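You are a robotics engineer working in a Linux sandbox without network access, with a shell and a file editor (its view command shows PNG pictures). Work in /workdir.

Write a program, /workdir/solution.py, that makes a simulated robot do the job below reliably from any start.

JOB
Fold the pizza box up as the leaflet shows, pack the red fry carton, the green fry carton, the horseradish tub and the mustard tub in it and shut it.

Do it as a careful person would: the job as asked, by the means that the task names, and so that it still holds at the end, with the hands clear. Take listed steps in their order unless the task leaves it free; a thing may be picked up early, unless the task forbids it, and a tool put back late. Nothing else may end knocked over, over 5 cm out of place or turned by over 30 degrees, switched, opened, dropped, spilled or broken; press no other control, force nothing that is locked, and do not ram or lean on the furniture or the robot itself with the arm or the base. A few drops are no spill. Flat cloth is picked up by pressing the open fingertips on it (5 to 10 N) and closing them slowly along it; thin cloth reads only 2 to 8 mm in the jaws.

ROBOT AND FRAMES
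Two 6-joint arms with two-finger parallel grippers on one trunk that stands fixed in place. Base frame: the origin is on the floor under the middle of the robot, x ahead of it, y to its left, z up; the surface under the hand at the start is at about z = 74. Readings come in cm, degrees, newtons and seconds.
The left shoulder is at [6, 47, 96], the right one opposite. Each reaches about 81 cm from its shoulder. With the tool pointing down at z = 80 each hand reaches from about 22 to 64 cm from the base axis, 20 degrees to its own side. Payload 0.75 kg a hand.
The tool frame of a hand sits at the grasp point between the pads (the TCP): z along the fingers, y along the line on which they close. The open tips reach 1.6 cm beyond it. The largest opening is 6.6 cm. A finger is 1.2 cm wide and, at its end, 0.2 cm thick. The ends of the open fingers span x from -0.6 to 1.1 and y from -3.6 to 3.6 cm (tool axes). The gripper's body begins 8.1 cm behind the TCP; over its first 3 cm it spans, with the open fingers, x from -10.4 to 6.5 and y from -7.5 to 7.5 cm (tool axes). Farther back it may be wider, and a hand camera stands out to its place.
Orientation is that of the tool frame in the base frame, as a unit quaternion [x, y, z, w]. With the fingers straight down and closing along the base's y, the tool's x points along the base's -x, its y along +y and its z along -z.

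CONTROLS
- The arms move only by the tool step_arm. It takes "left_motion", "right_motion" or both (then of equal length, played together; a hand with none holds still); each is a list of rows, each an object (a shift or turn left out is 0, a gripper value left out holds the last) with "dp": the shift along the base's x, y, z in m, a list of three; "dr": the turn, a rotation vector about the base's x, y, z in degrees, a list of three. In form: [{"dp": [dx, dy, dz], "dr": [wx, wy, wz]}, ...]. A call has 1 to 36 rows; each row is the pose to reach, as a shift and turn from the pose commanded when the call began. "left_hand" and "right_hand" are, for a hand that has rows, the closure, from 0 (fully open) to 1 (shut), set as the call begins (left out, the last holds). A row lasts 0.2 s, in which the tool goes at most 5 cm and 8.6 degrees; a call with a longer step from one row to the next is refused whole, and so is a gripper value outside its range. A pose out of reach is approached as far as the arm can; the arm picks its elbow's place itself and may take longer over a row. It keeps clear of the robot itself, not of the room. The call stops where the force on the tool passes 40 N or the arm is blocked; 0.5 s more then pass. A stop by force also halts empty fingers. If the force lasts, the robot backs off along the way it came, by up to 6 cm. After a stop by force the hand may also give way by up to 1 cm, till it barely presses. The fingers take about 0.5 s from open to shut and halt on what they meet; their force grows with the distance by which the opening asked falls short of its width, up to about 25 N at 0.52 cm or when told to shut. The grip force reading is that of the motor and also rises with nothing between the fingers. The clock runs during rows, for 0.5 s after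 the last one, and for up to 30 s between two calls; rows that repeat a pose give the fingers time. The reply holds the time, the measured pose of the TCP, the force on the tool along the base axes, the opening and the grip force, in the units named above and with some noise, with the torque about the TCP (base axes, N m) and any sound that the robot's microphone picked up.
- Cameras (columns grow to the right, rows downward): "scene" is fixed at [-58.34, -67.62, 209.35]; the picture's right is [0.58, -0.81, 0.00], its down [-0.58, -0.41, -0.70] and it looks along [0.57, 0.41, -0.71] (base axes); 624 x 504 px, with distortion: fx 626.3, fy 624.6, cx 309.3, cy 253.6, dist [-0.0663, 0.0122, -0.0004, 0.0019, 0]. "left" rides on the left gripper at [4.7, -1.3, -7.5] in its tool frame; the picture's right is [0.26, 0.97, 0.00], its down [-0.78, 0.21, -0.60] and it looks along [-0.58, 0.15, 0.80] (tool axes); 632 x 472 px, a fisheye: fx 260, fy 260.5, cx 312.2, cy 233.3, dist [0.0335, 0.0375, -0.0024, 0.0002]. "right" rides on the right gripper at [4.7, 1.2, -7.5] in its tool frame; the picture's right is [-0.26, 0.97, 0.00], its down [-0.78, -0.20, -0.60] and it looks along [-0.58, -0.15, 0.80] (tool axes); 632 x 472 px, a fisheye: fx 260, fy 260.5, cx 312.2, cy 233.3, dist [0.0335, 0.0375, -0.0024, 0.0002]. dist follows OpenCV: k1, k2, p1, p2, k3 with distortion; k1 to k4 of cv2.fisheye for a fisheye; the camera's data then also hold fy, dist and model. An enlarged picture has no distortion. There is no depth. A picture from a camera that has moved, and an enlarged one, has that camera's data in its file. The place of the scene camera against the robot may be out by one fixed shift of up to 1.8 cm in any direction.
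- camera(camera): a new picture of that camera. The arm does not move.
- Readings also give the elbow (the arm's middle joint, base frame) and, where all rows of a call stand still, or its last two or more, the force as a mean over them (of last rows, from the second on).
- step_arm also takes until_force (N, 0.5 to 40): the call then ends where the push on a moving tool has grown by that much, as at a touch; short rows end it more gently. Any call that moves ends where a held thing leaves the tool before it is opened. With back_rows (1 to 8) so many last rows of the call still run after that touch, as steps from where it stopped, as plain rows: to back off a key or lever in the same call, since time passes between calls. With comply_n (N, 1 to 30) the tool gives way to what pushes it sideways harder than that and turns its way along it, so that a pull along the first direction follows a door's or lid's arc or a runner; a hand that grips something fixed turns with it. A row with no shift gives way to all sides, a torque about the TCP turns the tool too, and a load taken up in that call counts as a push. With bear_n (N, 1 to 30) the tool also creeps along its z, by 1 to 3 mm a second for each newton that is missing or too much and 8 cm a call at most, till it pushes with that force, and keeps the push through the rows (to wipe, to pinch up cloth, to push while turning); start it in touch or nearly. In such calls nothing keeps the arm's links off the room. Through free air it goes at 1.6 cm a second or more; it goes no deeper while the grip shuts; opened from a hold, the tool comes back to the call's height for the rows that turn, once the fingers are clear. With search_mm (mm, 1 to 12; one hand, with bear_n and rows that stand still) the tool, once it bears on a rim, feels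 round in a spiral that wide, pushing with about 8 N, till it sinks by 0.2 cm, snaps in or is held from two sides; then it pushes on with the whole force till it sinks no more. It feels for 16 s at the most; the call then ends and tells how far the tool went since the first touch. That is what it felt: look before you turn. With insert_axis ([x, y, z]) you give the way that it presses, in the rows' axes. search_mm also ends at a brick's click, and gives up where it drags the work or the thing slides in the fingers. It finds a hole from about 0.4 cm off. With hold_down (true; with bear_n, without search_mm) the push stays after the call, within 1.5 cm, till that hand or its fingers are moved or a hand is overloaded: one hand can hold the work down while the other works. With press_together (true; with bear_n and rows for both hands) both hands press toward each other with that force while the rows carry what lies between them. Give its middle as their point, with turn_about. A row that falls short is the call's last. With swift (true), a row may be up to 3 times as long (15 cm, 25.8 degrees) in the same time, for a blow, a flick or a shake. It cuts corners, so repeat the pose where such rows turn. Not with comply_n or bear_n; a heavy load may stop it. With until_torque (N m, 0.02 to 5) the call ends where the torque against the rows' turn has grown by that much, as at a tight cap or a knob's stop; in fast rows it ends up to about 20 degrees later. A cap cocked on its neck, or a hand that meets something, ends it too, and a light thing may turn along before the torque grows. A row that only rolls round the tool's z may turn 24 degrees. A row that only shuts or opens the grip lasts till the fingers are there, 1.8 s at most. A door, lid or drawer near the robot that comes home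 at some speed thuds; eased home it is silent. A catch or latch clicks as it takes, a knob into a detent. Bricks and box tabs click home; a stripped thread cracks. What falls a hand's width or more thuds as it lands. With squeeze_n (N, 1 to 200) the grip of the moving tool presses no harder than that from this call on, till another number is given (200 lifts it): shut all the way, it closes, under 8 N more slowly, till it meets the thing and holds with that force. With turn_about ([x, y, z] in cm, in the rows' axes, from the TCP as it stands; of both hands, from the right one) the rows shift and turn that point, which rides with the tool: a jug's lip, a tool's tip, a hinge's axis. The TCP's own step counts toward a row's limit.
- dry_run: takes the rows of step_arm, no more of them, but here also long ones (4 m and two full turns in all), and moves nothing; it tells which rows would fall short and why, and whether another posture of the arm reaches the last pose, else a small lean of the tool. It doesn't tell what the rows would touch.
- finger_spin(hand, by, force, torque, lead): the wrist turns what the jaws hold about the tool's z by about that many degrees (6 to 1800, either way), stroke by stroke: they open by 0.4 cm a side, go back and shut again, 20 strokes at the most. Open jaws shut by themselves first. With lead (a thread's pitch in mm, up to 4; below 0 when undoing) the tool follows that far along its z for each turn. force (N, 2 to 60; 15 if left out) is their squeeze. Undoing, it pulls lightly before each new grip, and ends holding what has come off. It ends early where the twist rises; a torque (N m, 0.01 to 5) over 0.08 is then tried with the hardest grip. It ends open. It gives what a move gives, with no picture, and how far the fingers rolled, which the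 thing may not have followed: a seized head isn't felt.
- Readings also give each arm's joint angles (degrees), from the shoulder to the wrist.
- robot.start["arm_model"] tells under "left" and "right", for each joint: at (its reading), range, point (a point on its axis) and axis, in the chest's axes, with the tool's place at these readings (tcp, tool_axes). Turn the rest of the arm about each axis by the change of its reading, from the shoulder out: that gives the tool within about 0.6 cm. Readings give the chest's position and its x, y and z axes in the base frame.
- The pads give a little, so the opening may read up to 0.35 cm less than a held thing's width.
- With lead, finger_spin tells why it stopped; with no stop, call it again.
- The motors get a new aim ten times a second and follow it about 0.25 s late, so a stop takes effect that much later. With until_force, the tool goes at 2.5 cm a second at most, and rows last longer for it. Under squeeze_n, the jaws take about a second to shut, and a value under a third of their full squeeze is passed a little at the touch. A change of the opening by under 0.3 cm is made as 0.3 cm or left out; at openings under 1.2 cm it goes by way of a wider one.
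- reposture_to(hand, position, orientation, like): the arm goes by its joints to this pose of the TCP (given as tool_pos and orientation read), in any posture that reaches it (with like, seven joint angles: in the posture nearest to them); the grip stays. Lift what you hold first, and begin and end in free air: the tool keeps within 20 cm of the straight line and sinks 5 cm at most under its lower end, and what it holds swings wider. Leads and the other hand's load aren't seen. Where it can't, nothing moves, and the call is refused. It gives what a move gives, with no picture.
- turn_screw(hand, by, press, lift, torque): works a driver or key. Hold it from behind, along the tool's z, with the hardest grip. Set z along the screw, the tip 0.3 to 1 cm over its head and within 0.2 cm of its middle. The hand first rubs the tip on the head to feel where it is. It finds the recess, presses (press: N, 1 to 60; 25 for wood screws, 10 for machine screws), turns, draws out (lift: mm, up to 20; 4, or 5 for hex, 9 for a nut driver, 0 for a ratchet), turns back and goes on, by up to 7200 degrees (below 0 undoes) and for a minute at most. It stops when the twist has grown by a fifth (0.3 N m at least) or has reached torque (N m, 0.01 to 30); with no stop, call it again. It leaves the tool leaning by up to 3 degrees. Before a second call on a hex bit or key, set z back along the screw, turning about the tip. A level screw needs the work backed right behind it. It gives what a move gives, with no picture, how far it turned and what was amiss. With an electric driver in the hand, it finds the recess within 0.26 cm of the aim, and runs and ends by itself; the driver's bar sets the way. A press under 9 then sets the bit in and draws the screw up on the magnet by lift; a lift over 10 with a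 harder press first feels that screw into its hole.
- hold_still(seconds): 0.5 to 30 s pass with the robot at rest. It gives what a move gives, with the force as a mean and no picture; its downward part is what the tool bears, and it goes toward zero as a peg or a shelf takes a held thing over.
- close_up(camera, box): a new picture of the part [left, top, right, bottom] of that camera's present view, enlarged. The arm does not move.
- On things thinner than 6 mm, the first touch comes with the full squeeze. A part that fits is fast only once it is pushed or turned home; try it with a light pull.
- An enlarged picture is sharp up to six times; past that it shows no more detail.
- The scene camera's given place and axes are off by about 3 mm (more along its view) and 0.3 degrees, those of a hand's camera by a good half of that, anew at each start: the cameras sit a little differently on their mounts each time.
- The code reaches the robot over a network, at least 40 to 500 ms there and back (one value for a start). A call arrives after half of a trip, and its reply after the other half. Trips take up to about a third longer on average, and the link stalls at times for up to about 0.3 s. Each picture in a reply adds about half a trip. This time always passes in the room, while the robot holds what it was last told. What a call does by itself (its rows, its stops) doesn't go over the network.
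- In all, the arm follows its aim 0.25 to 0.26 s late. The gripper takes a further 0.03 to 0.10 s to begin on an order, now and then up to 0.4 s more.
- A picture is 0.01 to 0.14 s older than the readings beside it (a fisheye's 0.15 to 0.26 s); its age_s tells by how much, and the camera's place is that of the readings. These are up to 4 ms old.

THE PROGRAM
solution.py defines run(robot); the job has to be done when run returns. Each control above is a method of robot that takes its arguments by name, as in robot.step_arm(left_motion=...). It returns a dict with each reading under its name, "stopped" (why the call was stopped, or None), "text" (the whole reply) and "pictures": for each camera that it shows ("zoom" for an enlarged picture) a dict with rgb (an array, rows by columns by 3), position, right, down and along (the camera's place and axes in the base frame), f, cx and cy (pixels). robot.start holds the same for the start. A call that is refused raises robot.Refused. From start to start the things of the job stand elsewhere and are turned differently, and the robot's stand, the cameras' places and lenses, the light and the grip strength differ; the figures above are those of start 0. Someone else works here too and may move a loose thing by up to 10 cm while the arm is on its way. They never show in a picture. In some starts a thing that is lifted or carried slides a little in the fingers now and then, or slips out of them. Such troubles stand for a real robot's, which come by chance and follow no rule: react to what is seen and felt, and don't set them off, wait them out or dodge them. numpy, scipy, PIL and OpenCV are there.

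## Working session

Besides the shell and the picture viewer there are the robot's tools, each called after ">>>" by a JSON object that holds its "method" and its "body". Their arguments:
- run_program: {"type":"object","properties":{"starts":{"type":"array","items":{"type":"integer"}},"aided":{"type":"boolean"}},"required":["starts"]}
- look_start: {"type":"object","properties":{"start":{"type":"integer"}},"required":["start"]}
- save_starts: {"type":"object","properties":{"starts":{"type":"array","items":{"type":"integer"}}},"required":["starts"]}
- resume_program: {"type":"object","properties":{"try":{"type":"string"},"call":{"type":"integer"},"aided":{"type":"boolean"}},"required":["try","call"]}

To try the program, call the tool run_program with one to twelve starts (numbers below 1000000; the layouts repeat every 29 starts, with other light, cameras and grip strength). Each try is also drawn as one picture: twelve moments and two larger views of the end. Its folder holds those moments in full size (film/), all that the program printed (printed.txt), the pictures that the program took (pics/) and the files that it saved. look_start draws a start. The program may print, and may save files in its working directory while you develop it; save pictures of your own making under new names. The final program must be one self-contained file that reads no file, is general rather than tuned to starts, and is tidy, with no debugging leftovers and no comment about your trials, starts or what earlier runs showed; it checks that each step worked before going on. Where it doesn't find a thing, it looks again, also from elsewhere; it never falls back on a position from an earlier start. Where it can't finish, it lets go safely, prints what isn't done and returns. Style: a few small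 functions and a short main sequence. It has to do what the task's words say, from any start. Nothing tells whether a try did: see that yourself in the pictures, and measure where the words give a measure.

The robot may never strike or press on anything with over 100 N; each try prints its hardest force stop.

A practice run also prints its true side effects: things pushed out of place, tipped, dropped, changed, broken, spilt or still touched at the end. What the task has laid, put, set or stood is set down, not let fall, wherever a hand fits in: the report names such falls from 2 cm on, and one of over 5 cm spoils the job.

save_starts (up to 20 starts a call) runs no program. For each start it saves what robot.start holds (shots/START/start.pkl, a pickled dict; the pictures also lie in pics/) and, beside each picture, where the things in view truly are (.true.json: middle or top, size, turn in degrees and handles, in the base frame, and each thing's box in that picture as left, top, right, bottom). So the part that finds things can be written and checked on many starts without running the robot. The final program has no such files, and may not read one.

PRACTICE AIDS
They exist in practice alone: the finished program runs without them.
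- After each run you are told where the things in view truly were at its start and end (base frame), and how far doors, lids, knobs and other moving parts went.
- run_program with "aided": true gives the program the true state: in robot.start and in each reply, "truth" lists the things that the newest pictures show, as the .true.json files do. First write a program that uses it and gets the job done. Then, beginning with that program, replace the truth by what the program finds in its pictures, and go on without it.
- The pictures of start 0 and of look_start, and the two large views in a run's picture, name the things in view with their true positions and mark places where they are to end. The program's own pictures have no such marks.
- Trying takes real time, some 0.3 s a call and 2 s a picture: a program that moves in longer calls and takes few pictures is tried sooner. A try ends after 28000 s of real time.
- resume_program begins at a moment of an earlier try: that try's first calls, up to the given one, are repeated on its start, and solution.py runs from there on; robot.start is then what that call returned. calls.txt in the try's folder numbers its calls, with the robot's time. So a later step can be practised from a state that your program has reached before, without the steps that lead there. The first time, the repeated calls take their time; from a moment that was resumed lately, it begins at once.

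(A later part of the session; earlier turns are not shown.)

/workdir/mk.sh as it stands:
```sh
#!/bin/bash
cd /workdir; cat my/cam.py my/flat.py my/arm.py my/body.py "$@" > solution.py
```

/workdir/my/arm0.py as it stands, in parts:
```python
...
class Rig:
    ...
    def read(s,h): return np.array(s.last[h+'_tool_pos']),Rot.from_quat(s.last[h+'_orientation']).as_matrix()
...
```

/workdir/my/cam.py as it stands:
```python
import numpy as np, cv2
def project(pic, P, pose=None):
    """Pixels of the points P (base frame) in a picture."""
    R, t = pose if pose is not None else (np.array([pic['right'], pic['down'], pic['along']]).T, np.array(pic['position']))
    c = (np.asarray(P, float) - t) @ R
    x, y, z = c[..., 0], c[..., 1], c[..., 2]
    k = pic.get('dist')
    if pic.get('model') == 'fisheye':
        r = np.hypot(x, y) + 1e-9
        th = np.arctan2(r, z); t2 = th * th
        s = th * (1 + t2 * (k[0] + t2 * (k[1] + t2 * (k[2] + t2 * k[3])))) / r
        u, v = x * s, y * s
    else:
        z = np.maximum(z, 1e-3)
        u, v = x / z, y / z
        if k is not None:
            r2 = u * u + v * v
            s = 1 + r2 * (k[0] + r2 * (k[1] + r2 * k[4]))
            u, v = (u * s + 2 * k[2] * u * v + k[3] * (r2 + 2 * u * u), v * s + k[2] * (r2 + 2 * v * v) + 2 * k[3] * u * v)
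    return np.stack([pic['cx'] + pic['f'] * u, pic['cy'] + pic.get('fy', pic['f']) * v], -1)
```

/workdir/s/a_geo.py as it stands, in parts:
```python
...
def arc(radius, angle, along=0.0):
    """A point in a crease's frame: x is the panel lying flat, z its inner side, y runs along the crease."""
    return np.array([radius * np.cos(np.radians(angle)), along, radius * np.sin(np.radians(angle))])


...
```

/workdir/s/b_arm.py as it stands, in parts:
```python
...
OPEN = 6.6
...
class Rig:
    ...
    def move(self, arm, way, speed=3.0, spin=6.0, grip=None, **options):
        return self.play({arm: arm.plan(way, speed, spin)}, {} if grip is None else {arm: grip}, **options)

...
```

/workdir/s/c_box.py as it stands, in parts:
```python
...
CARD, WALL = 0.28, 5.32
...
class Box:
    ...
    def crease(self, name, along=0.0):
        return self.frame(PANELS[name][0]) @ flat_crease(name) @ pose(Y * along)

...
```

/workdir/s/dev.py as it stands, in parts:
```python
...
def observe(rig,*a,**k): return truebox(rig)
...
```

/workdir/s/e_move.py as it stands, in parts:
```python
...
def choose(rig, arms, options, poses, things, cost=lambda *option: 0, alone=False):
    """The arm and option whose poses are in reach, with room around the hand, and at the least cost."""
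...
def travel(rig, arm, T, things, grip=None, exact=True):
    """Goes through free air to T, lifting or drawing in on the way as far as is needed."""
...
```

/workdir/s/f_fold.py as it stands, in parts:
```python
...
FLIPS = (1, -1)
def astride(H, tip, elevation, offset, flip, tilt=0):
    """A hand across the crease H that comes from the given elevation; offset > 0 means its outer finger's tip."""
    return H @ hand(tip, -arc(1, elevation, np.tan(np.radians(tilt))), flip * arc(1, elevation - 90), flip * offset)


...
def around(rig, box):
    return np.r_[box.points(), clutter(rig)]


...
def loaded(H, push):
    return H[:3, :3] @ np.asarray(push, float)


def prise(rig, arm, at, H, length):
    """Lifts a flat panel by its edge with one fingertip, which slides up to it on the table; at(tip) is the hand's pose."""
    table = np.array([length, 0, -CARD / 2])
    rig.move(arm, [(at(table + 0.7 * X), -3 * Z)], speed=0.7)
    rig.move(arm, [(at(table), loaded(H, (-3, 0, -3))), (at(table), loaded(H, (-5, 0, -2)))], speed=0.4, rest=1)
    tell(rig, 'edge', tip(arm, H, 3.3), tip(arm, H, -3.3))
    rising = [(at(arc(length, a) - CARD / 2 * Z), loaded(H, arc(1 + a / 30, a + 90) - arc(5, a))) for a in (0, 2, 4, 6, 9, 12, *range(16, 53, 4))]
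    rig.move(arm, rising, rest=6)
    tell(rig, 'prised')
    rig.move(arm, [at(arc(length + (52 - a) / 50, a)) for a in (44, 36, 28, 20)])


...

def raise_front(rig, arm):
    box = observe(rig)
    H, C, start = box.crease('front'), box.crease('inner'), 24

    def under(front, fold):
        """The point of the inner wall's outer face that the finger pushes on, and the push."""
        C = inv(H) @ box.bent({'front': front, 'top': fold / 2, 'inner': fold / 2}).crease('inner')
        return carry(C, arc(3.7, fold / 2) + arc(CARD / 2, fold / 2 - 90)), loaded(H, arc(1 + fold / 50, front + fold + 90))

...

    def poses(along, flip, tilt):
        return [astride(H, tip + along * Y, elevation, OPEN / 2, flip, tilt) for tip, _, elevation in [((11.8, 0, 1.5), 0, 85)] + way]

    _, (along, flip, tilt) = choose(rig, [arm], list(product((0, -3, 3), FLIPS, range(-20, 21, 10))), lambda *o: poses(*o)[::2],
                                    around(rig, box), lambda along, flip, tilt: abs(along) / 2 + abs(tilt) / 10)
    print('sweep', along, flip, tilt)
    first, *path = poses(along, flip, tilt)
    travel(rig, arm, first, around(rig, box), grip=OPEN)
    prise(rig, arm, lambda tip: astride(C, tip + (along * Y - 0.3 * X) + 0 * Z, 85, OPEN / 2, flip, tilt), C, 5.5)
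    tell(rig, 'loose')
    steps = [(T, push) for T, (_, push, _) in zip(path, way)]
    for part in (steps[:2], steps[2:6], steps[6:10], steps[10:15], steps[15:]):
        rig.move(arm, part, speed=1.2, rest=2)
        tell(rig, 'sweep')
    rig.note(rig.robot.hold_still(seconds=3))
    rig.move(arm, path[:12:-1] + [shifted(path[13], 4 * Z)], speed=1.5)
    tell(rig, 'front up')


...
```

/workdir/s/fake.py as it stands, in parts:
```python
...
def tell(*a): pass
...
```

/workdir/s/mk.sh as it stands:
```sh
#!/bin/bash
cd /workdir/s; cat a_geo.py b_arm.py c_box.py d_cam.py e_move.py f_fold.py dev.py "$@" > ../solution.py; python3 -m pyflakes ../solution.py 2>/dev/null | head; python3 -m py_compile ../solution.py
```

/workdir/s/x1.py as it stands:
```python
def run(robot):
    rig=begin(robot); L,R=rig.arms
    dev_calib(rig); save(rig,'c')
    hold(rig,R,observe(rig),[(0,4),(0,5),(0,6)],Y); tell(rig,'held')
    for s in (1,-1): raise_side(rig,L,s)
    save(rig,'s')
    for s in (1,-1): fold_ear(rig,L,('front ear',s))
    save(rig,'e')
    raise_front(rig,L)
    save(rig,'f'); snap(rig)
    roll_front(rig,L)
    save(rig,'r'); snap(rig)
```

View /workdir/my/a.png

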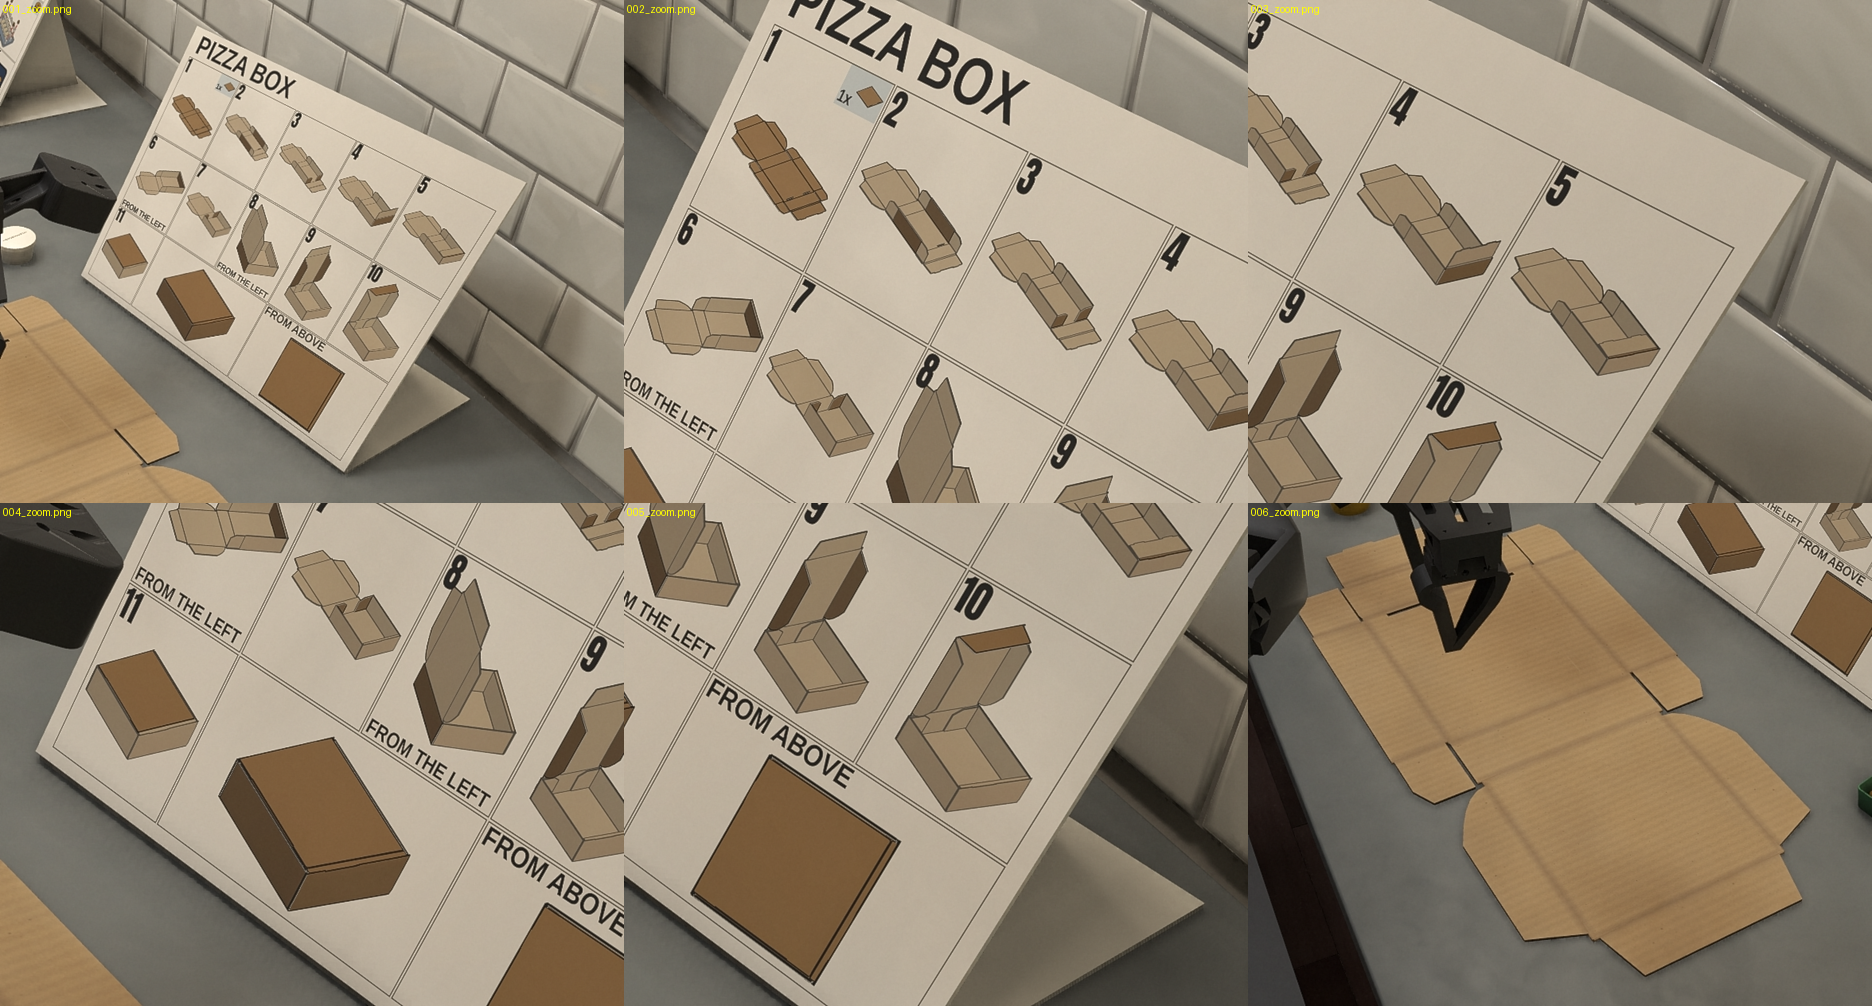

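```bash
cd /workdir/s && python3 - <<'E'
s=open('f_fold.py').read()
a=s.index('def prise('); b=s.index('def raise_front(')
new='''def prying(H, inset, flip, tilt, level, width=OPEN, height=CARD / 2):
    return astride(H, np.array([-inset, 0, height]), level, -width / 2, flip, tilt)


def pry(rig, arm, box, H, length, inset, flip, tilt):
    """Lifts a flat panel: one fingertip bears on the card behind the crease H, the other takes the edge, and the hand rocks back."""
    def at(*more):
        return prying(H, inset, flip, tilt, *more)

    push = loaded(H, (-4, 0, -20))
    travel(rig, arm, at(88.5, OPEN, 2), around(rig, box), grip=OPEN)
    rig.move(arm, [at(88.5, OPEN, 0.5), (at(88.5), -20 * Z)], speed=1)
    rig.move(arm, [(at(88.5, length + inset - 0.15), push)], grip=4.6, squeeze_n=12, rest=6)
    tell(rig, 'taken', arm.width)
    rig.move(arm, [(at(88.5 + k, arm.width), push) for k in (1, 2, 4, 6, 9, 12, 15)])
    rig.move(arm, [(at(103.5, arm.width), push)], grip=4.2, squeeze_n=12, rest=4)
    tell(rig, 'rocked', arm.width)
    rig.move(arm, [(at(level, arm.width), push) for level in range(106, 131, 3)], rest=5)
    tell(rig, 'pried', arm.width)
    rig.move(arm, [(at(level, arm.width), push) for level in (124, 118, 112)])
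    rig.move(arm, [at(108, arm.width, 0.5)], grip=OPEN, squeeze_n=200, rest=2)
    tell(rig, 'let go')


def raise_side(rig, arm, s):
    name = 'side', s
    box = observe(rig)

    def at(along, flip, tilt, tip):
        return astride(box.crease(name, along), tip, np.interp(tip[2], (0, 3), (88.5, 90)), OPEN / 2, flip, tilt)

    def poses(along, flip, tilt):
        return [prying(box.crease(name, along), 0.68, flip, tilt, level) for level in (130, 88.5)] + [at(along, flip, tilt, arc(5, a)) for a in (90, 158)]

    _, option = choose(rig, [arm], list(product((-3 * s, -5 * s, -7 * s), FLIPS, range(-25, 26, 5))), poses, around(rig, box),
                       lambda along, flip, tilt: abs(tilt) / 5 + abs(along) / 2)
    print('side', option)
    H = box.crease(name, option[0])
    pry(rig, arm, box, H, WALL, 0.68, *option[1:])

    def pushing(angle):
        tip = arc(WALL, angle) - (0.06, 0, 1.3 - angle / 200) if angle < 90 else arc(4.5, angle) + arc(CARD / 2, angle - 90)
        across = 1 + 0.03 * angle
        inward = 1 + across * np.tan(np.radians(60 - angle)) if angle < 60 else 0
        return at(*option, tip), loaded(H, arc(across, angle + 90) - arc(inward, angle))

    rig.move(arm, [at(*option, np.array([WALL + 0.5, 0, 0.9])), at(*option, np.array([WALL + 0.3, 0, 0.4]))], speed=1)
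    tell(rig, 'beside')
    rig.move(arm, [pushing(angle) for angle in np.linspace(19, 158, 22)], speed=1, rest=10)
    tell(rig, 'top')
    rig.move(arm, [at(*option, arc(4.6, angle)) for angle in np.linspace(145, 75, 5)] + [at(*option, np.array([1.5, 0, 7]))], speed=1.5)
    tell(rig, 'side up')


'''
s=s[:a]+new+s[b:]
s=s.replace('''    travel(rig, arm, first, around(rig, box), grip=OPEN)
    prise(rig, arm, lambda tip: astride(C, tip + (along * Y - 0.3 * X) + 0 * Z, 85, OPEN / 2, flip, tilt), C, 5.5)
    tell(rig, 'loose')
''','''    pry(rig, arm, box, box.crease('inner', along), 5.15, 0.35, flip, tilt)
    rig.move(arm, [first])
    tell(rig, 'loose')
''')
open('f_fold.py','w').write(s)
E
./mk.sh x1.py && sed -i 's/squeeze_n.)==9/squeeze_n'"'"')==12/' fake.py && python3 fake.py 5 7 24
```

```text
hold ((0, 6), 90, 35, 1)
side (-3, 1, -5)
side (7, 1, 10)
sweep 0 1 0
5 ok 171 cpu 2.6
hold ((0, 6), 90, 35, 1)
side (-3, 1, -5)
side (7, 1, 5)
sweep 0 1 0
7 ok 170 cpu 2.3
hold ((0, 6), 105, 25, 1)
side (-5, 1, -5)
side (7, 1, 15)
24 FAILED the left arm cannot reach [50. 14. 77.] [('raise_side', 494), ('pry', 473), ('move', 212), ('plan', 152)] [array([ 33.,  46.,  80.,  15.,  38., -82.]), array([ 52.,  51.,  72.,  25.,  41., 122.])]
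```

>>> {"method": "run_program", "body": {"starts": [5,7], "aided": true}}

```text
start 5: the program ran to its end; ended at 215 s after 88 calls; force stops 2, the hardest at 40 N; side effects: fry box is still touched; picture: runs/043_start5/film.png
truly, at the start (base frame, cm): pizza box middle [41.1, 10.1, 74.1], turned -168.0 degrees; red fry carton middle [51.9, -34.3, 75.2], turned -29.0 degrees; pizza box inside top [41.2, 9.9, 74.3], turned -168.0 degrees; green fry carton middle [68.0, -22.2, 75.2], turned 116.0 degrees; horseradish tub middle [34.0, 35.9, 75.3], turned -116.0 degrees; mustard tub middle [47.6, 41.4, 75.3], turned 103.0 degrees; pizza box front wall middle [38.6, 22.1, 74.1], turned to -0.0 degrees (shut 90.0, open 0.0); pizza box wall top middle [38.0, 25.1, 74.1], turned to -0.0 degrees (shut 90.0, open 0.0); pizza box inner wall middle [37.4, 27.9, 74.1], turned to -0.0 degrees (shut 90.0, open 0.0); pizza box left front ear middle [50.2, 24.5, 74.1], turned to -0.0 degrees (shut 90.0, open 0.0); pizza box right front ear middle [27.1, 19.6, 74.1], turned to -0.0 degrees (shut 90.0, open 0.0); pizza box right back ear middle [32.1, -4.3, 74.1], turned to 0.0 degrees (shut 90.0, open 0.0); pizza box left side middle [52.7, 12.5, 74.1], turned to 0.0 degrees (shut 90.0, open 0.0); pizza box right lid wing middle [35.6, -16.1, 74.1], turned to 0.0 degrees (shut 90.0, open 0.0); pizza box right side middle [29.6, 7.6, 74.1], turned to 0.0 degrees (shut 90.0, open 0.0); pizza box back wall middle [43.7, -2.0, 74.1], turned to -0.0 degrees (shut 90.0, open 0.0)
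truly, at the end (base frame, cm): pizza box middle [41.3, 9.0, 74.1], turned -165.0 degrees; red fry carton middle [51.9, -34.3, 75.2], turned -29.0 degrees; pizza box inside top [41.3, 8.8, 74.3], turned -165.0 degrees; green fry carton middle [68.0, -22.2, 75.2], turned 116.0 degrees; horseradish tub middle [34.0, 35.9, 75.3], turned -116.0 degrees; mustard tub middle [47.6, 41.4, 75.3], turned 103.0 degrees; pizza box back wall middle [44.5, -2.9, 74.1], turned to 0.0 degrees (shut 90.0, open 0.0); pizza box front wall middle [38.1, 20.9, 74.1], turned to -0.0 degrees (shut 90.0, open 0.0); pizza box wall top middle [37.3, 23.8, 74.2], turned to 0.8 degrees (shut 90.0, open 0.0); pizza box inner wall middle [36.6, 26.6, 74.4], turned to 4.5 degrees (shut 90.0, open 0.0); pizza box left back ear middle [55.9, 0.2, 74.2], turned to 0.0 degrees (shut 90.0, open 0.0); pizza box right back ear middle [33.1, -5.9, 74.5], turned to 0.1 degrees (shut 90.0, open 0.0); pizza box left side middle [52.7, 12.1, 74.2], turned to 0.9 degrees (shut 90.0, open 0.0); pizza box right side middle [29.9, 5.9, 74.5], turned to 7.4 degrees (shut 90.0, open 0.0); pizza box left front ear middle [49.5, 23.9, 74.2], turned to 0.3 degrees (shut 90.0, open 0.0); pizza box right front ear middle [26.7, 17.8, 74.5], turned to -0.4 degrees (shut 90.0, open 0.0)
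truly, parts that move: pizza box front wall turns from 90 (shut) to 0 (open) degrees: -0 at the start, -0.3 to 0.2 on the way, -0 at the end; pizza box wall top turns from 90 (shut) to 0 (open) degrees: -0 at the start, -0 to 5.7 on the way, 0.8 at the end; pizza box inner wall turns from 90 (shut) to 0 (open) degrees: -0 at the start, -0 to 9.5 on the way, 4.5 at the end; pizza box left front ear turns from 90 (shut) to 0 (open) degrees: -0 at the start, -0 to 0.4 on the way, 0.3 at the end; pizza box right front ear turns from 90 (shut) to 0 (open) degrees: -0 at the start, -0.5 to -0 on the way, -0.4 at the end; pizza box right back ear turns from 90 (shut) to 0 (open) degrees: 0 at the start, 0 to 0.1 on the way, 0.1 at the end; pizza box left side turns from 90 (shut) to 0 (open) degrees: 0 at the start, 0 to 14.9 on the way, 0.9 at the end; pizza box right lid wing turns from 90 (shut) to 0 (open) degrees: 0 at the start, 0 to 0 on the way, 0 at the end
9.0  S+=9
[23 59s] beside | 41.6 9.9 74.1 -169.0  S+=9
[24 66s] top | 41.6 9.9 74.1 -169.0  S+=9
[25 68s] side up | 41.6 9.9 74.1 -169.0  S+=9
side (7, 1, 10)
[31 82s] taken 5.89 | 41.3 9.9 74.2 -168.0  S+=9
[33 90s] rocked 5.82 | 41.1 9.9 74.1 -167.0  S+=9 S-=15
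[34 94s] pried 3.98 | 41.3 9.7 74.1 -168.0  S+=9
[36 98s] let go | 41.1 9.7 74.1 -167.0  S+=9
[37 99s] beside | 41.1 9.7 74.1 -167.0  S+=9
[38 106s] top | 40.7 9.7 74.1 -165.0  S+=9
[39 109s] side up | 40.7 9.7 74.1 -165.0  S+=9
saved s 41_10 at call 39
[44 120s] ear pinched 0.0 | 40.8 9.7 74.1 -166.0  S+=7
[45 127s] ear top 0.0 | 40.8 9.7 74.1 -166.0  S+=7
[47 132s] ear in | 40.8 9.7 74.1 -166.0  S+=7
[52 140s] ear pinched 0.0 | 40.8 9.7 74.1 -166.0  S+=7
[53 147s] ear top 0.0 | 40.8 9.7 74.1 -166.0  S+=7
[55 152s] ear in | 40.8 9.7 74.1 -166.0  S+=7
saved e 41_10 at call 55
sweep -3 1 -20
[60 160s] taken 5.8 | 40.8 9.6 74.2 -166.0  S+=7
[62 169s] rocked 5.73 | 41.0 9.5 74.2 -165.0  top=6 inner=10 S+=7
STOP stopped in row 8 (left hand): the force on the tool passed its limit at 40 N (the readings are from after the 
[63 171s] pried 5.74 | 41.3 9.3 74.2 -165.0  inner=4 S+=7
[65 176s] let go | 41.3 9.0 74.2 -165.0  inner=4 S+=7
[66 178s] loose | 41.3 9.0 74.1 -165.0  inner=4 S+=7
[67 180s] sweep | 41.3 9.0 74.1 -165.0  inner=4 S+=7
[68 183s] sweep | 41.3 9.0 74.1 -165.0  inner=4 S+=7
[69 185s] sweep | 41.3 9.0 74.1 -165.0  inner=4 S+=7
[70 187s] sweep | 41.3 9.0 74.1 -165.0  inner=4 S+=7
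[71 189s] sweep | 41.3 9.0 74.1 -165.0  inner=4 S+=7
[73 195s] front up | 41.3 9.0 74.1 -165.0  inner=4 S+=7
saved f 41_10 at call 73
[79 204s] fold 60 5.89 5.88 | 41.3 9.0 74.1 -165.0  inner=4 S+=7
[80 205s] fold 85 5.31 5.35 | 41.3 9.0 74.1 -165.0  inner=4 S+=7
[81 206s] fold 105 4.7 4.71 | 41.3 9.0 74.1 -165.0  inner=4 S+=7
[82 207s] fold 125 3.91 3.9 | 41.3 9.0 74.1 -165.0  inner=4 S+=7
[83 208s] fold 145 2.9 2.94 | 41.3 9.0 74.1 -165.0  inner=4 S+=7
[84 209s] fold 165 1.9 1.86 | 41.3 9.0 74.1 -165.0  inner=4 S+=7
[85 210s] fold 180 0.99 0.98 | 41.3 9.0 74.1 -165.0  inner=4 S+=7
[86 213s] squeezed 0.0 .0
right_joint angles: [44.3, 57.6, 0.0, 60.9, 42.1, 46.6, 97.7]
right_elbow: [26.41, -27.1, 107.01]
left joints allow a turn about the tool's z of: [230.0, -110.0]
chest position: [0.02, 0.01, 96.0]
chest axes: [[1.0, 0.0, 0.0], [0.0, 1.0, 0.0], [0.0, 0.0, 1.0]]
stops so far: 2, the hardest at 40 N | 41.3 9.0 74.1 -165.0  inner=4 S+=7
[87 215s] rolled | 41.3 9.0 74.1 -165.0  inner=4 S+=7
saved r 41_10 at call 87

start 7: the program ran to its end; ended at 221 s after 89 calls; force stops 2, the hardest at 40 N; side effects: fry box is still touched; picture: runs/043_start7/film.png
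truly, at the start (base frame, cm): pizza box middle [41.7, 9.4, 74.1], turned 177.0 degrees; red fry carton middle [42.0, -34.7, 75.2], turned 66.0 degrees; pizza box inside top [41.7, 9.3, 74.3], turned 177.0 degrees; green fry carton middle [73.6, -26.4, 75.2], turned -144.0 degrees; horseradish tub middle [42.8, 44.9, 75.3], turned 29.0 degrees; mustard tub middle [56.5, 46.0, 75.3], turned 98.0 degrees; pizza box right lid wing middle [29.8, -14.5, 74.1], turned to 0.0 degrees (shut 90.0, open 0.0); pizza box lid middle [40.6, -14.7, 74.1], turned to 0.0 degrees (shut 90.0, open 0.0); pizza box right back ear middle [29.4, -2.3, 74.1], turned to 0.0 degrees (shut 90.0, open 0.0); pizza box back wall middle [41.2, -2.9, 74.1], turned to -0.0 degrees (shut 90.0, open 0.0); pizza box right front ear middle [30.5, 22.2, 74.1], turned to -0.0 degrees (shut 90.0, open 0.0); pizza box right side middle [29.9, 10.0, 74.1], turned to 0.0 degrees (shut 90.0, open 0.0); pizza box lid flap middle [40.1, -26.0, 74.1], turned to 0.0 degrees (shut 90.0, open 0.0); pizza box front wall middle [42.3, 21.8, 74.1], turned to -0.0 degrees (shut 90.0, open 0.0); pizza box left lid wing middle [51.4, -15.5, 74.1], turned to 0.0 degrees (shut 90.0, open 0.0); pizza box wall top middle [42.4, 24.7, 74.1], turned to -0.0 degrees (shut 90.0, open 0.0)
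truly, at the end (base frame, cm): pizza box middle [41.5, 7.7, 74.1], turned 179.0 degrees; red fry carton middle [42.0, -34.7, 75.2], turned 66.0 degrees; pizza box inside top [41.5, 7.6, 74.3], turned 179.0 degrees; green fry carton middle [73.6, -26.4, 75.2], turned -144.0 degrees; horseradish tub middle [42.8, 44.9, 75.3], turned 29.0 degrees; mustard tub middle [56.5, 46.0, 75.3], turned 98.0 degrees; pizza box back wall middle [41.2, -4.6, 74.1], turned to 0.0 degrees (shut 90.0, open 0.0); pizza box front wall middle [41.8, 20.1, 74.1], turned to -0.0 degrees (shut 90.0, open 0.0); pizza box wall top middle [41.9, 23.0, 74.2], turned to 1.3 degrees (shut 90.0, open 0.0); pizza box left side middle [53.3, 7.4, 74.3], turned to 3.6 degrees (shut 90.0, open 0.0); pizza box inner wall middle [42.0, 26.0, 74.3], turned to 1.2 degrees (shut 90.0, open 0.0); pizza box right side middle [29.7, 8.0, 74.4], turned to 5.4 degrees (shut 90.0, open 0.0); pizza box left back ear middle [53.0, -4.8, 74.3], turned to 0.0 degrees (shut 90.0, open 0.0); pizza box right back ear middle [29.4, -4.2, 74.4], turned to -0.0 degrees (shut 90.0, open 0.0); pizza box right front ear middle [30.0, 20.3, 74.4], turned to -0.2 degrees (shut 90.0, open 0.0); pizza box left front ear middle [53.6, 19.7, 74.3], turned to -0.1 degrees (shut 90.0, open 0.0)
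truly, parts that move: pizza box right lid wing turns from 90 (shut) to 0 (open) degrees: 0 at the start, 0 to 0 on the way, 0 at the end; pizza box lid turns from 90 (shut) to 0 (open) degrees: 0 at the start, -0.2 to 0 on the way, -0 at the end; pizza box right back ear turns from 90 (shut) to 0 (open) degrees: 0 at the start, 0 to 0.1 on the way, -0 at the end; pizza box back wall turns from 90 (shut) to 0 (open) degrees: -0 at the start, -0 to 0.2 on the way, 0 at the end; pizza box right front ear turns from 90 (shut) to 0 (open) degrees: -0 at the start, -0.3 to -0 on the way, -0.2 at the end; pizza box right side turns from 90 (shut) to 0 (open) degrees: 0 at the start, 0 to 15.1 on the way, 5.4 at the end; pizza box lid flap turns from 90 (shut) to 0 (open) degrees: 0 at the start, 0 to 0 on the way, 0 at the end; pizza box front wall turns from 90 (shut) to 0 (open) degrees: -0 at the start, -0.1 to 0.5 on the way, -0 at the end
.0  S+=6
[23 60s] let go | 42.1 9.2 74.1 176.0  S+=6
[24 62s] beside | 42.1 9.2 74.1 176.0  S+=6
[25 69s] top | 42.1 9.2 74.1 176.0  S+=6
[26 71s] side up | 42.1 9.2 74.1 176.0  S+=6
side (7, 1, 5)
[32 86s] taken 6.12 | 41.9 9.3 74.1 177.0  S+=6
[34 95s] rocked 5.96 | 41.4 9.3 74.1 178.0  S+=6 S-=15
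[35 99s] pried 4.07 | 41.6 9.1 74.1 178.0  S+=6 S-=2
[37 103s] let go | 41.3 9.1 74.1 179.0  S+=6 S-=2
[38 105s] beside | 41.3 9.1 74.1 179.0  S+=6 S-=2
[39 112s] top | 41.3 9.1 74.1 179.0  S+=6 S-=4
[40 114s] side up | 41.3 9.1 74.1 179.0  S+=6 S-=4
saved s 42_9 at call 40
[45 127s] ear pinched 0.0 | 41.3 9.1 74.1 179.0  S+=5 S-=4
[46 134s] ear top 0.0 | 41.3 9.1 74.1 179.0  S+=5 S-=4
[48 139s] ear in | 41.3 9.1 74.1 179.0  S+=5 S-=4
[53 148s] ear pinched 0.0 | 41.3 9.1 74.1 179.0  S+=5 S-=4
[54 155s] ear top 0.0 | 41.3 9.1 74.1 179.0  S+=5 S-=4
[56 160s] ear in | 41.3 9.1 74.1 179.0  S+=5 S-=4
saved e 42_9 at call 56
sweep 0 1 0
[60 168s] taken 5.06 | 41.3 9.1 74.1 179.0  S+=5 S-=4
[62 172s] rocked 3.93 | 41.3 9.0 74.1 179.0  S+=5 S-=4
STOP stopped in row 9 (left hand): the force on the tool passed its limit at 40 N (the readings are from after the 
[63 174s] pried 3.77 | 41.4 8.7 74.1 179.0  S+=5 S-=4
[65 180s] let go | 41.5 7.7 74.2 179.0  S+=5 S-=4
[66 181s] loose | 41.5 7.7 74.2 179.0  S+=5 S-=4
[67 183s] sweep | 41.5 7.7 74.2 179.0  S+=5 S-=4
[68 187s] sweep | 41.5 7.7 74.2 179.0  S+=5 S-=4
[69 189s] sweep | 41.5 7.7 74.2 179.0  S+=5 S-=4
[70 191s] sweep | 41.5 7.7 74.2 179.0  S+=5 S-=4
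[71 193s] sweep | 41.5 7.7 74.2 179.0  S+=5 S-=4
[73 200s] front up | 41.5 7.7 74.2 179.0  S+=5 S-=4
saved f 42_9 at call 73
[80 209s] fold 60 5.91 5.88 | 41.5 7.7 74.1 179.0  S+=5 S-=4
[81 210s] fold 85 5.29 5.35 | 41.5 7.7 74.1 179.0  S+=5 S-=4
[82 211s] fold 105 4.69 4.71 | 41.5 7.7 74.1 179.0  S+=5 S-=4
[83 212s] fold 125 3.91 3.9 | 41.5 7.7 74.1 179.0  S+=5 S-=4
[84 214s] fold 145 2.9 2.94 | 41.5 7.7 74.1 179.0  S+=5 S-=4
[85 215s] fold 165 1.91 1.86 | 41.5 7.7 74.1 179.0  S+=5 S-=4
[86 216s] fold 180 0.99 0.98 | 41.5 7.7 74.1 179.0  S+=5 S-=4
[87 219s] squeezed 0.0 right_joint angles: [46.5, 51.1, 0.0, 75.9, 44.4, 31.2, 109.3]
right_elbow: [24.69, -27.38, 110.21]
left joints allow a turn about the tool's z of: [220.0, -130.0]
chest position: [0.01, -0.0, 95.99]
chest axes: [[1.0, 0.0, 0.0], [0.0, 1.0, 0.0], [0.0, 0.0, 1.0]]
stops so far: 2, the hardest at 40 N | 41.5 7.7 74.1 179.0  S+=5 S-=4
[88 221s] rolled | 41.5 7.7 74.1 179.0  S+=5 S-=4
saved r 42_9 at call 88
```

```bash
cd /workdir/runs && ls 043_start5 | head -20; cat 043_start5/printed.txt | head -20; sed -n 12,36p 043_start5/log.txt | cut -c1-230; grep -l "def pry" */*.py ../my/*.py 2>/dev/null
```

```text
calls.txt
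film
film.png
log.txt
pics
printed.txt
solution.py
left [-0.12  0.64 -0.34 -1.22  1.26  0.08  0.04 -0.2   0.29  0.1   0.13 -0.11 -0.08  0.04  0.01]
right [ 0.58  0.37 -0.08 -3.16  1.05  0.13  0.1   0.39  0.01  0.2   0.03  0.01 -0.04  0.08  0.03]
saved c 41_10 at call 9
hold ((0, 6), 90, 35, 1)
[12 26s] held | 41.1 10.1 74.1 -168.0 
side (-3, 1, -5)
[17 41s] taken 5.82 | 41.2 10.1 74.1 -168.0 
[19 50s] rocked 5.75 | 41.2 10.0 74.1 -168.0  S+=15
STOP stopped in row 7 (left hand): the force on the tool passed its limit at 40 N (the readings are from after the 
[20 52s] pried 5.59 | 41.4 10.0 74.1 -169.0  S+=9
[22 57s] let go | 41.6 9.9 74.1 -169.0  S+=9
[23 59s] beside | 41.6 9.9 74.1 -169.0  S+=9
[24 66s] top | 41.6 9.9 74.1 -169.0  S+=9
[25 68s] side up | 41.6 9.9 74.1 -169.0  S+=9
side (7, 1, 10)
[31 82s] taken 5.89 | 41.3 9.9 74.2 -168.0  S+=9
[33 90s] rocked 5.82 | 41.1 9.9 74.1 -167.0  S+=9 S-=15
[34 94s] pried 3.98 | 41.3 9.7 74.1 -168.0  S+=9
[36 98s] let go | 41.1 9.7 74.1 -167.0  S+=9
[37 99s] beside | 41.1 9.7 74.1 -167.0  S+=9
17 40.7 l [29.03 11.03 75.86] e[-0.2 -0.   0.1  0.3 -0.  -0.6] F[-13.   4.  25.] w5.82 | r [42.59  3.3  75.75] e[ 0.   0.2  0.2 -1.  -1.8  1.4] F[-2. -2. 22.] w6.59 | 
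18 43.4 l [29.49 11.23 76.46] e[-0.2  0.1 -0.   0.9 -1.4 -2. ] F[-17.   6.  30.] w5.75 | r [42.57  3.27 75.64] e[-0.   0.2  0.1 -1.  -1.7  1.4] F[-2. -1. 22.] w6.58 | 
19 49.8 l [29.57 11.24 76.46] e[-0.2  0.1 -0.   0.9 -1.4 -2.2] F[-16.   7.  30.] w5.75 | r [42.57  3.27 75.64] e[-0.   0.2  0.1 -1.  -1.7  1.4] F[-1. -1. 22.] w6.59 | 
20 51.8 l [30.32 11.27 77.11] e[ -0.6  -0.2  -0.2   3.5 -14.7  -3.1] F[ 4. -2.  4.] w5.59 | r [42.72  3.2  75.77] e[ 0.1  0.1  0.2 -0.9 -1.6  1.2] F[2. 1. 1.] w6.59 | stopped in row 7 (left hand): the force on the tool passed its 
21 54.5 l [31.06 11.89 76.75] e[ 0.9  0.6 -0.   1.  -3.8 -2.2] F[-0. -6. 13.] w5.39 | r [42.71  3.17 75.72] e[ 0.1  0.1  0.2 -0.9 -1.7  1.3] F[1. 2. 1.] w6.59 | 
22 57.0 l [30.12 11.02 77.43] e[ 0.  -0.2  0.5 -0.3 -0.9  0.2] F[ 2. -3. -5.] w6.59 | r [42.86  3.17 75.89] e[ 0.3  0.1  0.3 -0.7 -1.8  1.2] F[-4. -4.  2.] w6.59 | 
23 58.6 l [29.33 10.56 77.12] e[ 0.2 -0.5  0.9 -1.1 -0.9  0.1] F[-0.  2.  3.] w6.59 | r [42.84  3.15 75.78] e[ 0.3  0.   0.2 -0.8 -1.7  1.2] F[-2. -3.  1.] w6.59 | 
24 65.6 l [39.57 13.61 77.78] e[ 0.9  0.5  0.2 -0.1 -1.2  0.1] F[-6.  5.  1.] w6.59 | r [42.75  3.21 75.78] e[ 0.2  0.1  0.2 -0.8 -1.7  1.3] F[-2. -2.  1.] w6.59 | 
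25 67.8 l [33.56 11.37 83.43] e[ 0.4 -0.5  0.7 -1.1 -1.2  0.2] F[ 3. -4. -4.] w6.59 | r [42.79  3.25 75.84] e[ 0.2  0.1  0.3 -0.7 -1.8  1.3] F[-1. -2.  1.] w6.59 | 
26 68.9 l [33.48 11.35 83.43] e[-0.1 -0.  -0.  -0.1  0.3  0.2] F[ 0.  0. -4.] w6.59 | r [42.79  3.25 75.84] e[ 0.2  0.1  0.3 -0.7 -1.8  1.3] F[-2. -2.  2.] w6.59 | 
27 75.2 l [51.74 18.98 77.7 ] e[-0.1 -0.1  0.  -0.1  0.6  0. ] F[-9.  5.  2.] w6.59 | r [42.79  3.25 75.84] e[ 0.2  0.1  0.3 -0.7 -1.8  1.3] F[-2. -1.  1.] w6.59 | 
28 76.2 l [51.98 19.23 77.41] e[ 0.1  0.2 -0.3  0.3 -0.3 -0.1] F[ 7. -3. -0.] w6.59 | r [42.79  3.25 75.84] e[ 0.2  0.1  0.3 -0.7 -1.8  1.3] F[-0. -2.  1.] w6.59 | 
29 77.2 l [51.76 19.07 77.53] e[-0.1  0.  -0.1 -0.2  0.4  0.3] F[10. -4. -4.] w6.59 | r [42.79  3.25 75.84] e[ 0.2  0.1  0.3 -0.7 -1.8  1.3] F[-1. -2.  2.] w6.59 | 
30 79.6 l [51.75 18.99 75.84] e[-0.1 -0.   0.   0.9 -0.1 -0.9] F[-6.  2. 22.] w6.58 | r [42.79  3.25 75.84] e[ 0.2  0.1  0.3 -0.7 -1.8  1.3] F[-1. -1.  0.] w6.59 | 
31 81.8 l [51.04 19.03 75.86] e[-0.4  0.1  0.   0.9  0.2 -0.6] F[ 8. -0. 15.] w5.89 | r [42.67  3.3  75.83] e[ 0.1  0.2  0.3 -0.8 -1.7  1.4] F[2. 1. 1.] w6.59 | 
32 83.9 l [50.18 19.05 76.48] e[-0.8  0.2 -0.1  0.8  2.3  0.6] F[14. -3. 17.] w5.82 | r [42.67  3.3  75.83] e[ 0.1  0.2  0.3 -0.8 -1.7  1.4] F[1. 1. 0.] w6.59 | 
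33 90.3 l [50.17 19.08 76.49] e[-0.8  0.2 -0.   0.8  2.2  0.8] F[11. -1. 18.] w5.82 | r [42.67  3.3  75.83] e[ 0.1  0.2  0.3 -0.8 -1.7  1.4] F[1. 0. 1.] w6.59 | 
34 93.8 l [48.5  18.37 76.97] e[-1.2 -0.3 -0.4 -1.6  2.4  1.1] F[-5.  7. 29.] w3.98 | r [42.67  3.3  75.83] e[ 0.1  0.2  0.3 -0.8 -1.7  1.4] F[1. 1. 0.] w6.59 | 
35 95.4 l [49.18 18.49 76.58] e[-0.6 -0.2  0.1  0.2  1.2  0.7] F[-0.  3. 21.] w3.98 | r [42.67  3.3  75.83] e[ 0.1  0.2  0.3 -0.8 -1.7  1.4] F[-0. -0.  1.] w6.59 | 
36 97.8 l [49.98 18.66 77.2 ] e[ 0.  -0.   0.4  0.  -0.2  0.3] F[-6.  2.  3.] w6.57 | r [42.6   3.25 75.77] e[ 0.   0.1  0.2 -0.9 -1.6  1.5] F[2. 0. 1.] w6.59 | 
37 99.4 l [51.22 18.99 76.36] e[-0.3  0.   0.1 -0.1  0.1 -0.1] F[-7.  4.  4.] w6.57 | r [42.63  3.26 75.77] e[ 0.   0.1  0.2 -0.8 -1.7  1.4] F[ 1. -1.  0.] w6.59 | 
38 106.4 l [40.7  16.72 77.21] e[-1.3 -0.4 -0.4  0.7  1.2 -0.8] F[ 1. -1.  2.] w6.57 | r [42.54  3.35 75.79] e[-0.   0.2  0.2 -0.8 -1.6  1.5] F[ 0. -0.  1.] w6.59 | 
39 108.6 l [47.36 18.14 82.59] e[-0.1 -0.  -0.2  0.1 -0.  -0.1] F[-1.  0. -5.] w6.57 | r [42.54  3.35 75.79] e[-0.   0.2  0.2 -0.8 -1.6  1.5] F[-1. -1.  0.] w6.59 | 
40 115.1 l [25.48 18.84 79.67] e[ 0.  -0.2  0.4 -0.6 -0.3 -0.3] F[ 4. -6. -3.] w2.97 | r [42.54  3.35 75.79] e[-0.   0.2  0.2 -0.8 -1.6  1.5] F[-0. -0.  1.] w6.59 | 
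41 116.1 l [25.45 18.93 79.31] e[ 0.  -0.1  0.1 -0.4 -0.3 -0. ] F[ 1. -2.  3.] w2.97 | r [42.54  3.35 75.79] e[-0.   0.2  0.2 -0.8 -1.6  1.5] F[-1.  0. -0.] w6.59 | 
026_start5/solution.py
027_start5/solution.py
028_start5/solution.py
029_start5/solution.py
031_start24/solution.py
031_start5/solution.py
031_start7/solution.py
032_start24/solution.py
032_start5/solution.py
032_start9/solution.py
033_start5/solution.py
033_start7/solution.py
033_start9/solution.py
034_start24/solution.py
034_start5/solution.py
034_start7/solution.py
035_start24/solution.py
035_start5/solution.py
035_start7/solution.py
036_start24/solution.py
036_start5/solution.py
043_start5/solution.py
043_start7/solution.py
../my/f.py
```

```bash
cd /workdir/runs && for r in 029_start5 033_start5 036_start5; do echo "== $r"; awk '/^def pry/,/^def raise_side|^def raise_wall|^def sweep/' $r/solution.py | head -50; done; for r in 03[1-6]_start*; do echo "== $r"; grep -iE "pri|rock|STOP|taken|grip" $r/printed.txt | cut -c1-150 | head -12; done
```

```text
== 029_start5
def pry(g,a,H,r,sgn,tops=(14,40),S=7.5,P=15):
    x=r+0.45-6.6
    f=lambda t,w,z=0.14: H@hand((x,0,z),turn((0,-t,0))@[0,0,-1],(sgn,0,0),-sgn*w/2)
    s=lambda t: show(g,t,H,a,sgn*a.opening/2)
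    g.place({a:[f(-2.7,6.6,7),f(-2.7,6.6,2)]},grip={a:0.})
    g.move({a:[f(-2.7,6.6,0.5),(f(-2.7,6.6),DN*P)]},v=1); s('down')
    for k,top in enumerate(tops):
        g.move({a:(f(-2.7,6.2),DN*P)},grip={a:1-4.6/6.6},squeeze_n=S,rest=6); s('sq')
        w=a.opening
        g.move({a:[(f(t,w),DN*P) for t in np.linspace(-2.7,top,int(top/4)+2)[1:]]},v=2,w=5,rest=8); s(top)
        if k<len(tops)-1: g.move({a:[(f(top,6.6),DN*P)]*2+[(f(t,6.6),DN*P) for t in np.linspace(top,-2.7,int(top/4)+2)[1:]]},grip={a:0.},v=2,w=5); s('back')
    g.move({a:[f(top,6.6),f(top,6.6),f(top,6.6,1),f(top/2,6.6,4),f(0,6.6,8)]},grip={a:0.},v=2); s('up')
def anchor(g,a,at,d,close=(1,0,0),P=12):
    B=g.box(); hold=lambda z: B@hand((*at,z),d,close)
    g.place({a:[hold(8),hold(2.5)]},grip={a:1.0})
    g.move({a:[hold(0.9),(hold(0.5),DN*P)]},v=1); st(g,B,'hold',(a,0))
def sweep(g,a,H,r,sgn,a0,top=154):
== 033_start5
def pry(rig, arm, name, length, alongs):
    """Breaks a flat crease: one fingertip presses beside it, the other grips the panel's edge, and the hand rocks."""
    box, level, down = observe(rig), 88.5, -15 * Z

    def at(along, flip, tilt, elevation, width=OPEN, height=CARD / 2):
        return astride(box.crease(name, along), np.array([length + 0.6 - OPEN, 0, height]), elevation, -width / 2, flip, tilt)

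    _, option = choose(rig, [arm], list(product(alongs, FLIPS, range(-20, 21, 5))),
                       lambda *o: [at(*o, level, height=3), at(*o, 85), at(*o, 110), at(*o, 132), at(*o, 132, height=2)],
                       around(rig, box), lambda along, flip, tilt: abs(tilt) / 5 + alongs.index(along) / 2)
    print('pry', name, option)

    def rock(start, end, width):
        return [(at(*option, elevation, width), down) for elevation in np.linspace(start, end, 2 + int(abs(end - start) / 4))[1:]]

    for _ in range(4):
        travel(rig, arm, at(*option, level, height=2), around(rig, box), grip=OPEN)
        rig.move(arm, [at(*option, level, height=0.5), (at(*option, level), down)], speed=1)
        for top in (104, 130):
            rig.move(arm, [(at(*option, level, 6.1), down)], grip=4.6, squeeze_n=7.5, rest=6)
            outer = carry(inv(box.crease(name)) @ arm.tool(), (0.27, option[1] * arm.width / 2, 1.6))[0]
            held = arm.width > length + 0.1 and rig.move(arm, rock(level, top, arm.width), speed=2, spin=5, rest=8)
            tell(rig, 'pry', top, arm.width, outer.round(2), held)
            if not held:
                break
            if top < 130:
                rig.move(arm, [(at(*option, top), down)] * 2 + rock(top, level, OPEN), speed=2, spin=5, grip=OPEN)
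        T = arm.tool()
        rig.move(arm, [T, T, shifted(T, 2 * Z)], grip=OPEN)
        if held:
            return
        level += 0.8 if outer > length else -0.8
        box = observe(rig)
    raise Failed('a panel would not come off the table')


def raise_side(rig, arm, s):
== 036_start5
def pry(rig, arm, name, length, inset, alongs):
    """Breaks a flat crease: one fingertip presses beside it, the other grips the panel's edge, and the hand rocks."""
    box, level = observe(rig), 88.5

    def at(along, flip, tilt, elevation, width=OPEN, height=CARD / 2):
        return astride(box.crease(name, along), np.array([-inset, 0, height]), elevation, -width / 2, flip, tilt)

    _, option = choose(rig, [arm], list(product(alongs, FLIPS, range(-20, 21, 5))),
                       lambda *o: [at(*o, level, height=3), at(*o, 85), at(*o, 110), at(*o, 132), at(*o, 132, height=2)],
                       around(rig, box), lambda along, flip, tilt: abs(tilt) / 5 + alongs.index(along) / 2)
    print('pry', name, option)
    down = -15 * Z
    inward = down - 3.5 * box.crease(name)[:3, 0]
    for _ in range(4):
        travel(rig, arm, at(*option, level, height=2), around(rig, box), grip=OPEN)
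        rig.move(arm, [at(*option, level, height=0.5), (at(*option, level), down)], speed=1)
        for top in (104, 130):
            rig.move(arm, [(at(*option, level, length + inset), inward)], grip=length - 0.7, squeeze_n=9, rest=6)
            outer = carry(inv(box.crease(name)) @ arm.tool(), (0.27, option[1] * arm.width / 2, 1.6))[0]
            rock = [level + 1, level + 2, level + 4, level + 6, *np.arange(level + 8, top, 4), top]
            w = arm.width
            held = arm.width > length + 0.1 and rig.move(arm, [(at(*option, e, arm.width), inward) for e in rock], spin=5, rest=8)
            held = held and arm.width > length - 0.3
            tell(rig, 'pry', top, w, arm.width, outer.round(2), held)
            if not held:
                break
            if top < 130:
                rig.move(arm, [(at(*option, e), down) for e in (top, top, *np.linspace(top, level, 5))], spin=5, grip=OPEN)
        T = arm.tool()
        rig.move(arm, [T, T, shifted(T, 2 * Z)], grip=OPEN)
        if held:
            return
        level += 0.6 if outer > length else -0.6
        box = observe(rig)
    raise Failed('a panel would not come off the table')


def raise_side(rig, arm, s):
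== 031_start24
STOP stopped in row 14 (left hand): the force on the tool passed its limit at 40 N (the readings are from after the
[22 51s] pried | 39.6 8.8 74.1 166.0  S+=17
== 031_start5
[21 56s] pried | 41.2 10.1 74.1 -168.0  S+=24
[39 99s] pried | 41.4 10.1 74.1 -169.0  S+=83 FE+=-16 BE+=-16
== 031_start7
[22 59s] pried | 41.8 9.5 74.1 177.0  S+=21
    rig.move(arm, rock(87, top, arm.width), speed=2, spin=5, rest=8)
    return self.play({arm: arm.plan(way, speed, spin)}, {} if grip is None else {arm: grip}, **options)
== 032_start24
== 032_start5
== 032_start9
== 033_start5
== 033_start7
STOP stopped in row 2 (left hand): the force on the tool passed its limit at 46 N (the readings are from after the 
    rig.move(arm, [T, T, shifted(T, 2 * Z)], grip=OPEN)
    return self.play({arm: arm.plan(way, speed, spin)}, {} if grip is None else {arm: grip}, **options)
== 033_start9
STOP stopped in row 2 (left hand): the force on the tool passed its limit at 45 N (the readings are from after the 
STOP stopped in row 2 (left hand): the force on the tool passed its limit at 41 N (the readings are from after the 
== 034_start24
STOP stopped in row 3 (left hand): the force on the tool passed its limit at 40 N (the readings are from after the 
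== 034_start5
== 034_start7
== 035_start24
STOP stopped in row 2 (left hand): the force on the tool passed its limit at 43 N (the readings are from after the 
== 035_start5
== 035_start7
STOP stopped in row 1 (left hand): the force on the tool passed its limit at 40 N (the readings are from after the 
== 036_start24
STOP stopped in row 6 (left hand): the force on the tool passed its limit at 40 N (the readings are from after the 
== 036_start5
    travel(rig,L,at((WALL+0.7,0,1.5)),around(rig,box),grip=OPEN)
    return self.play({arm: arm.plan(way, speed, spin)}, {} if grip is None else {arm: grip}, **options)
```

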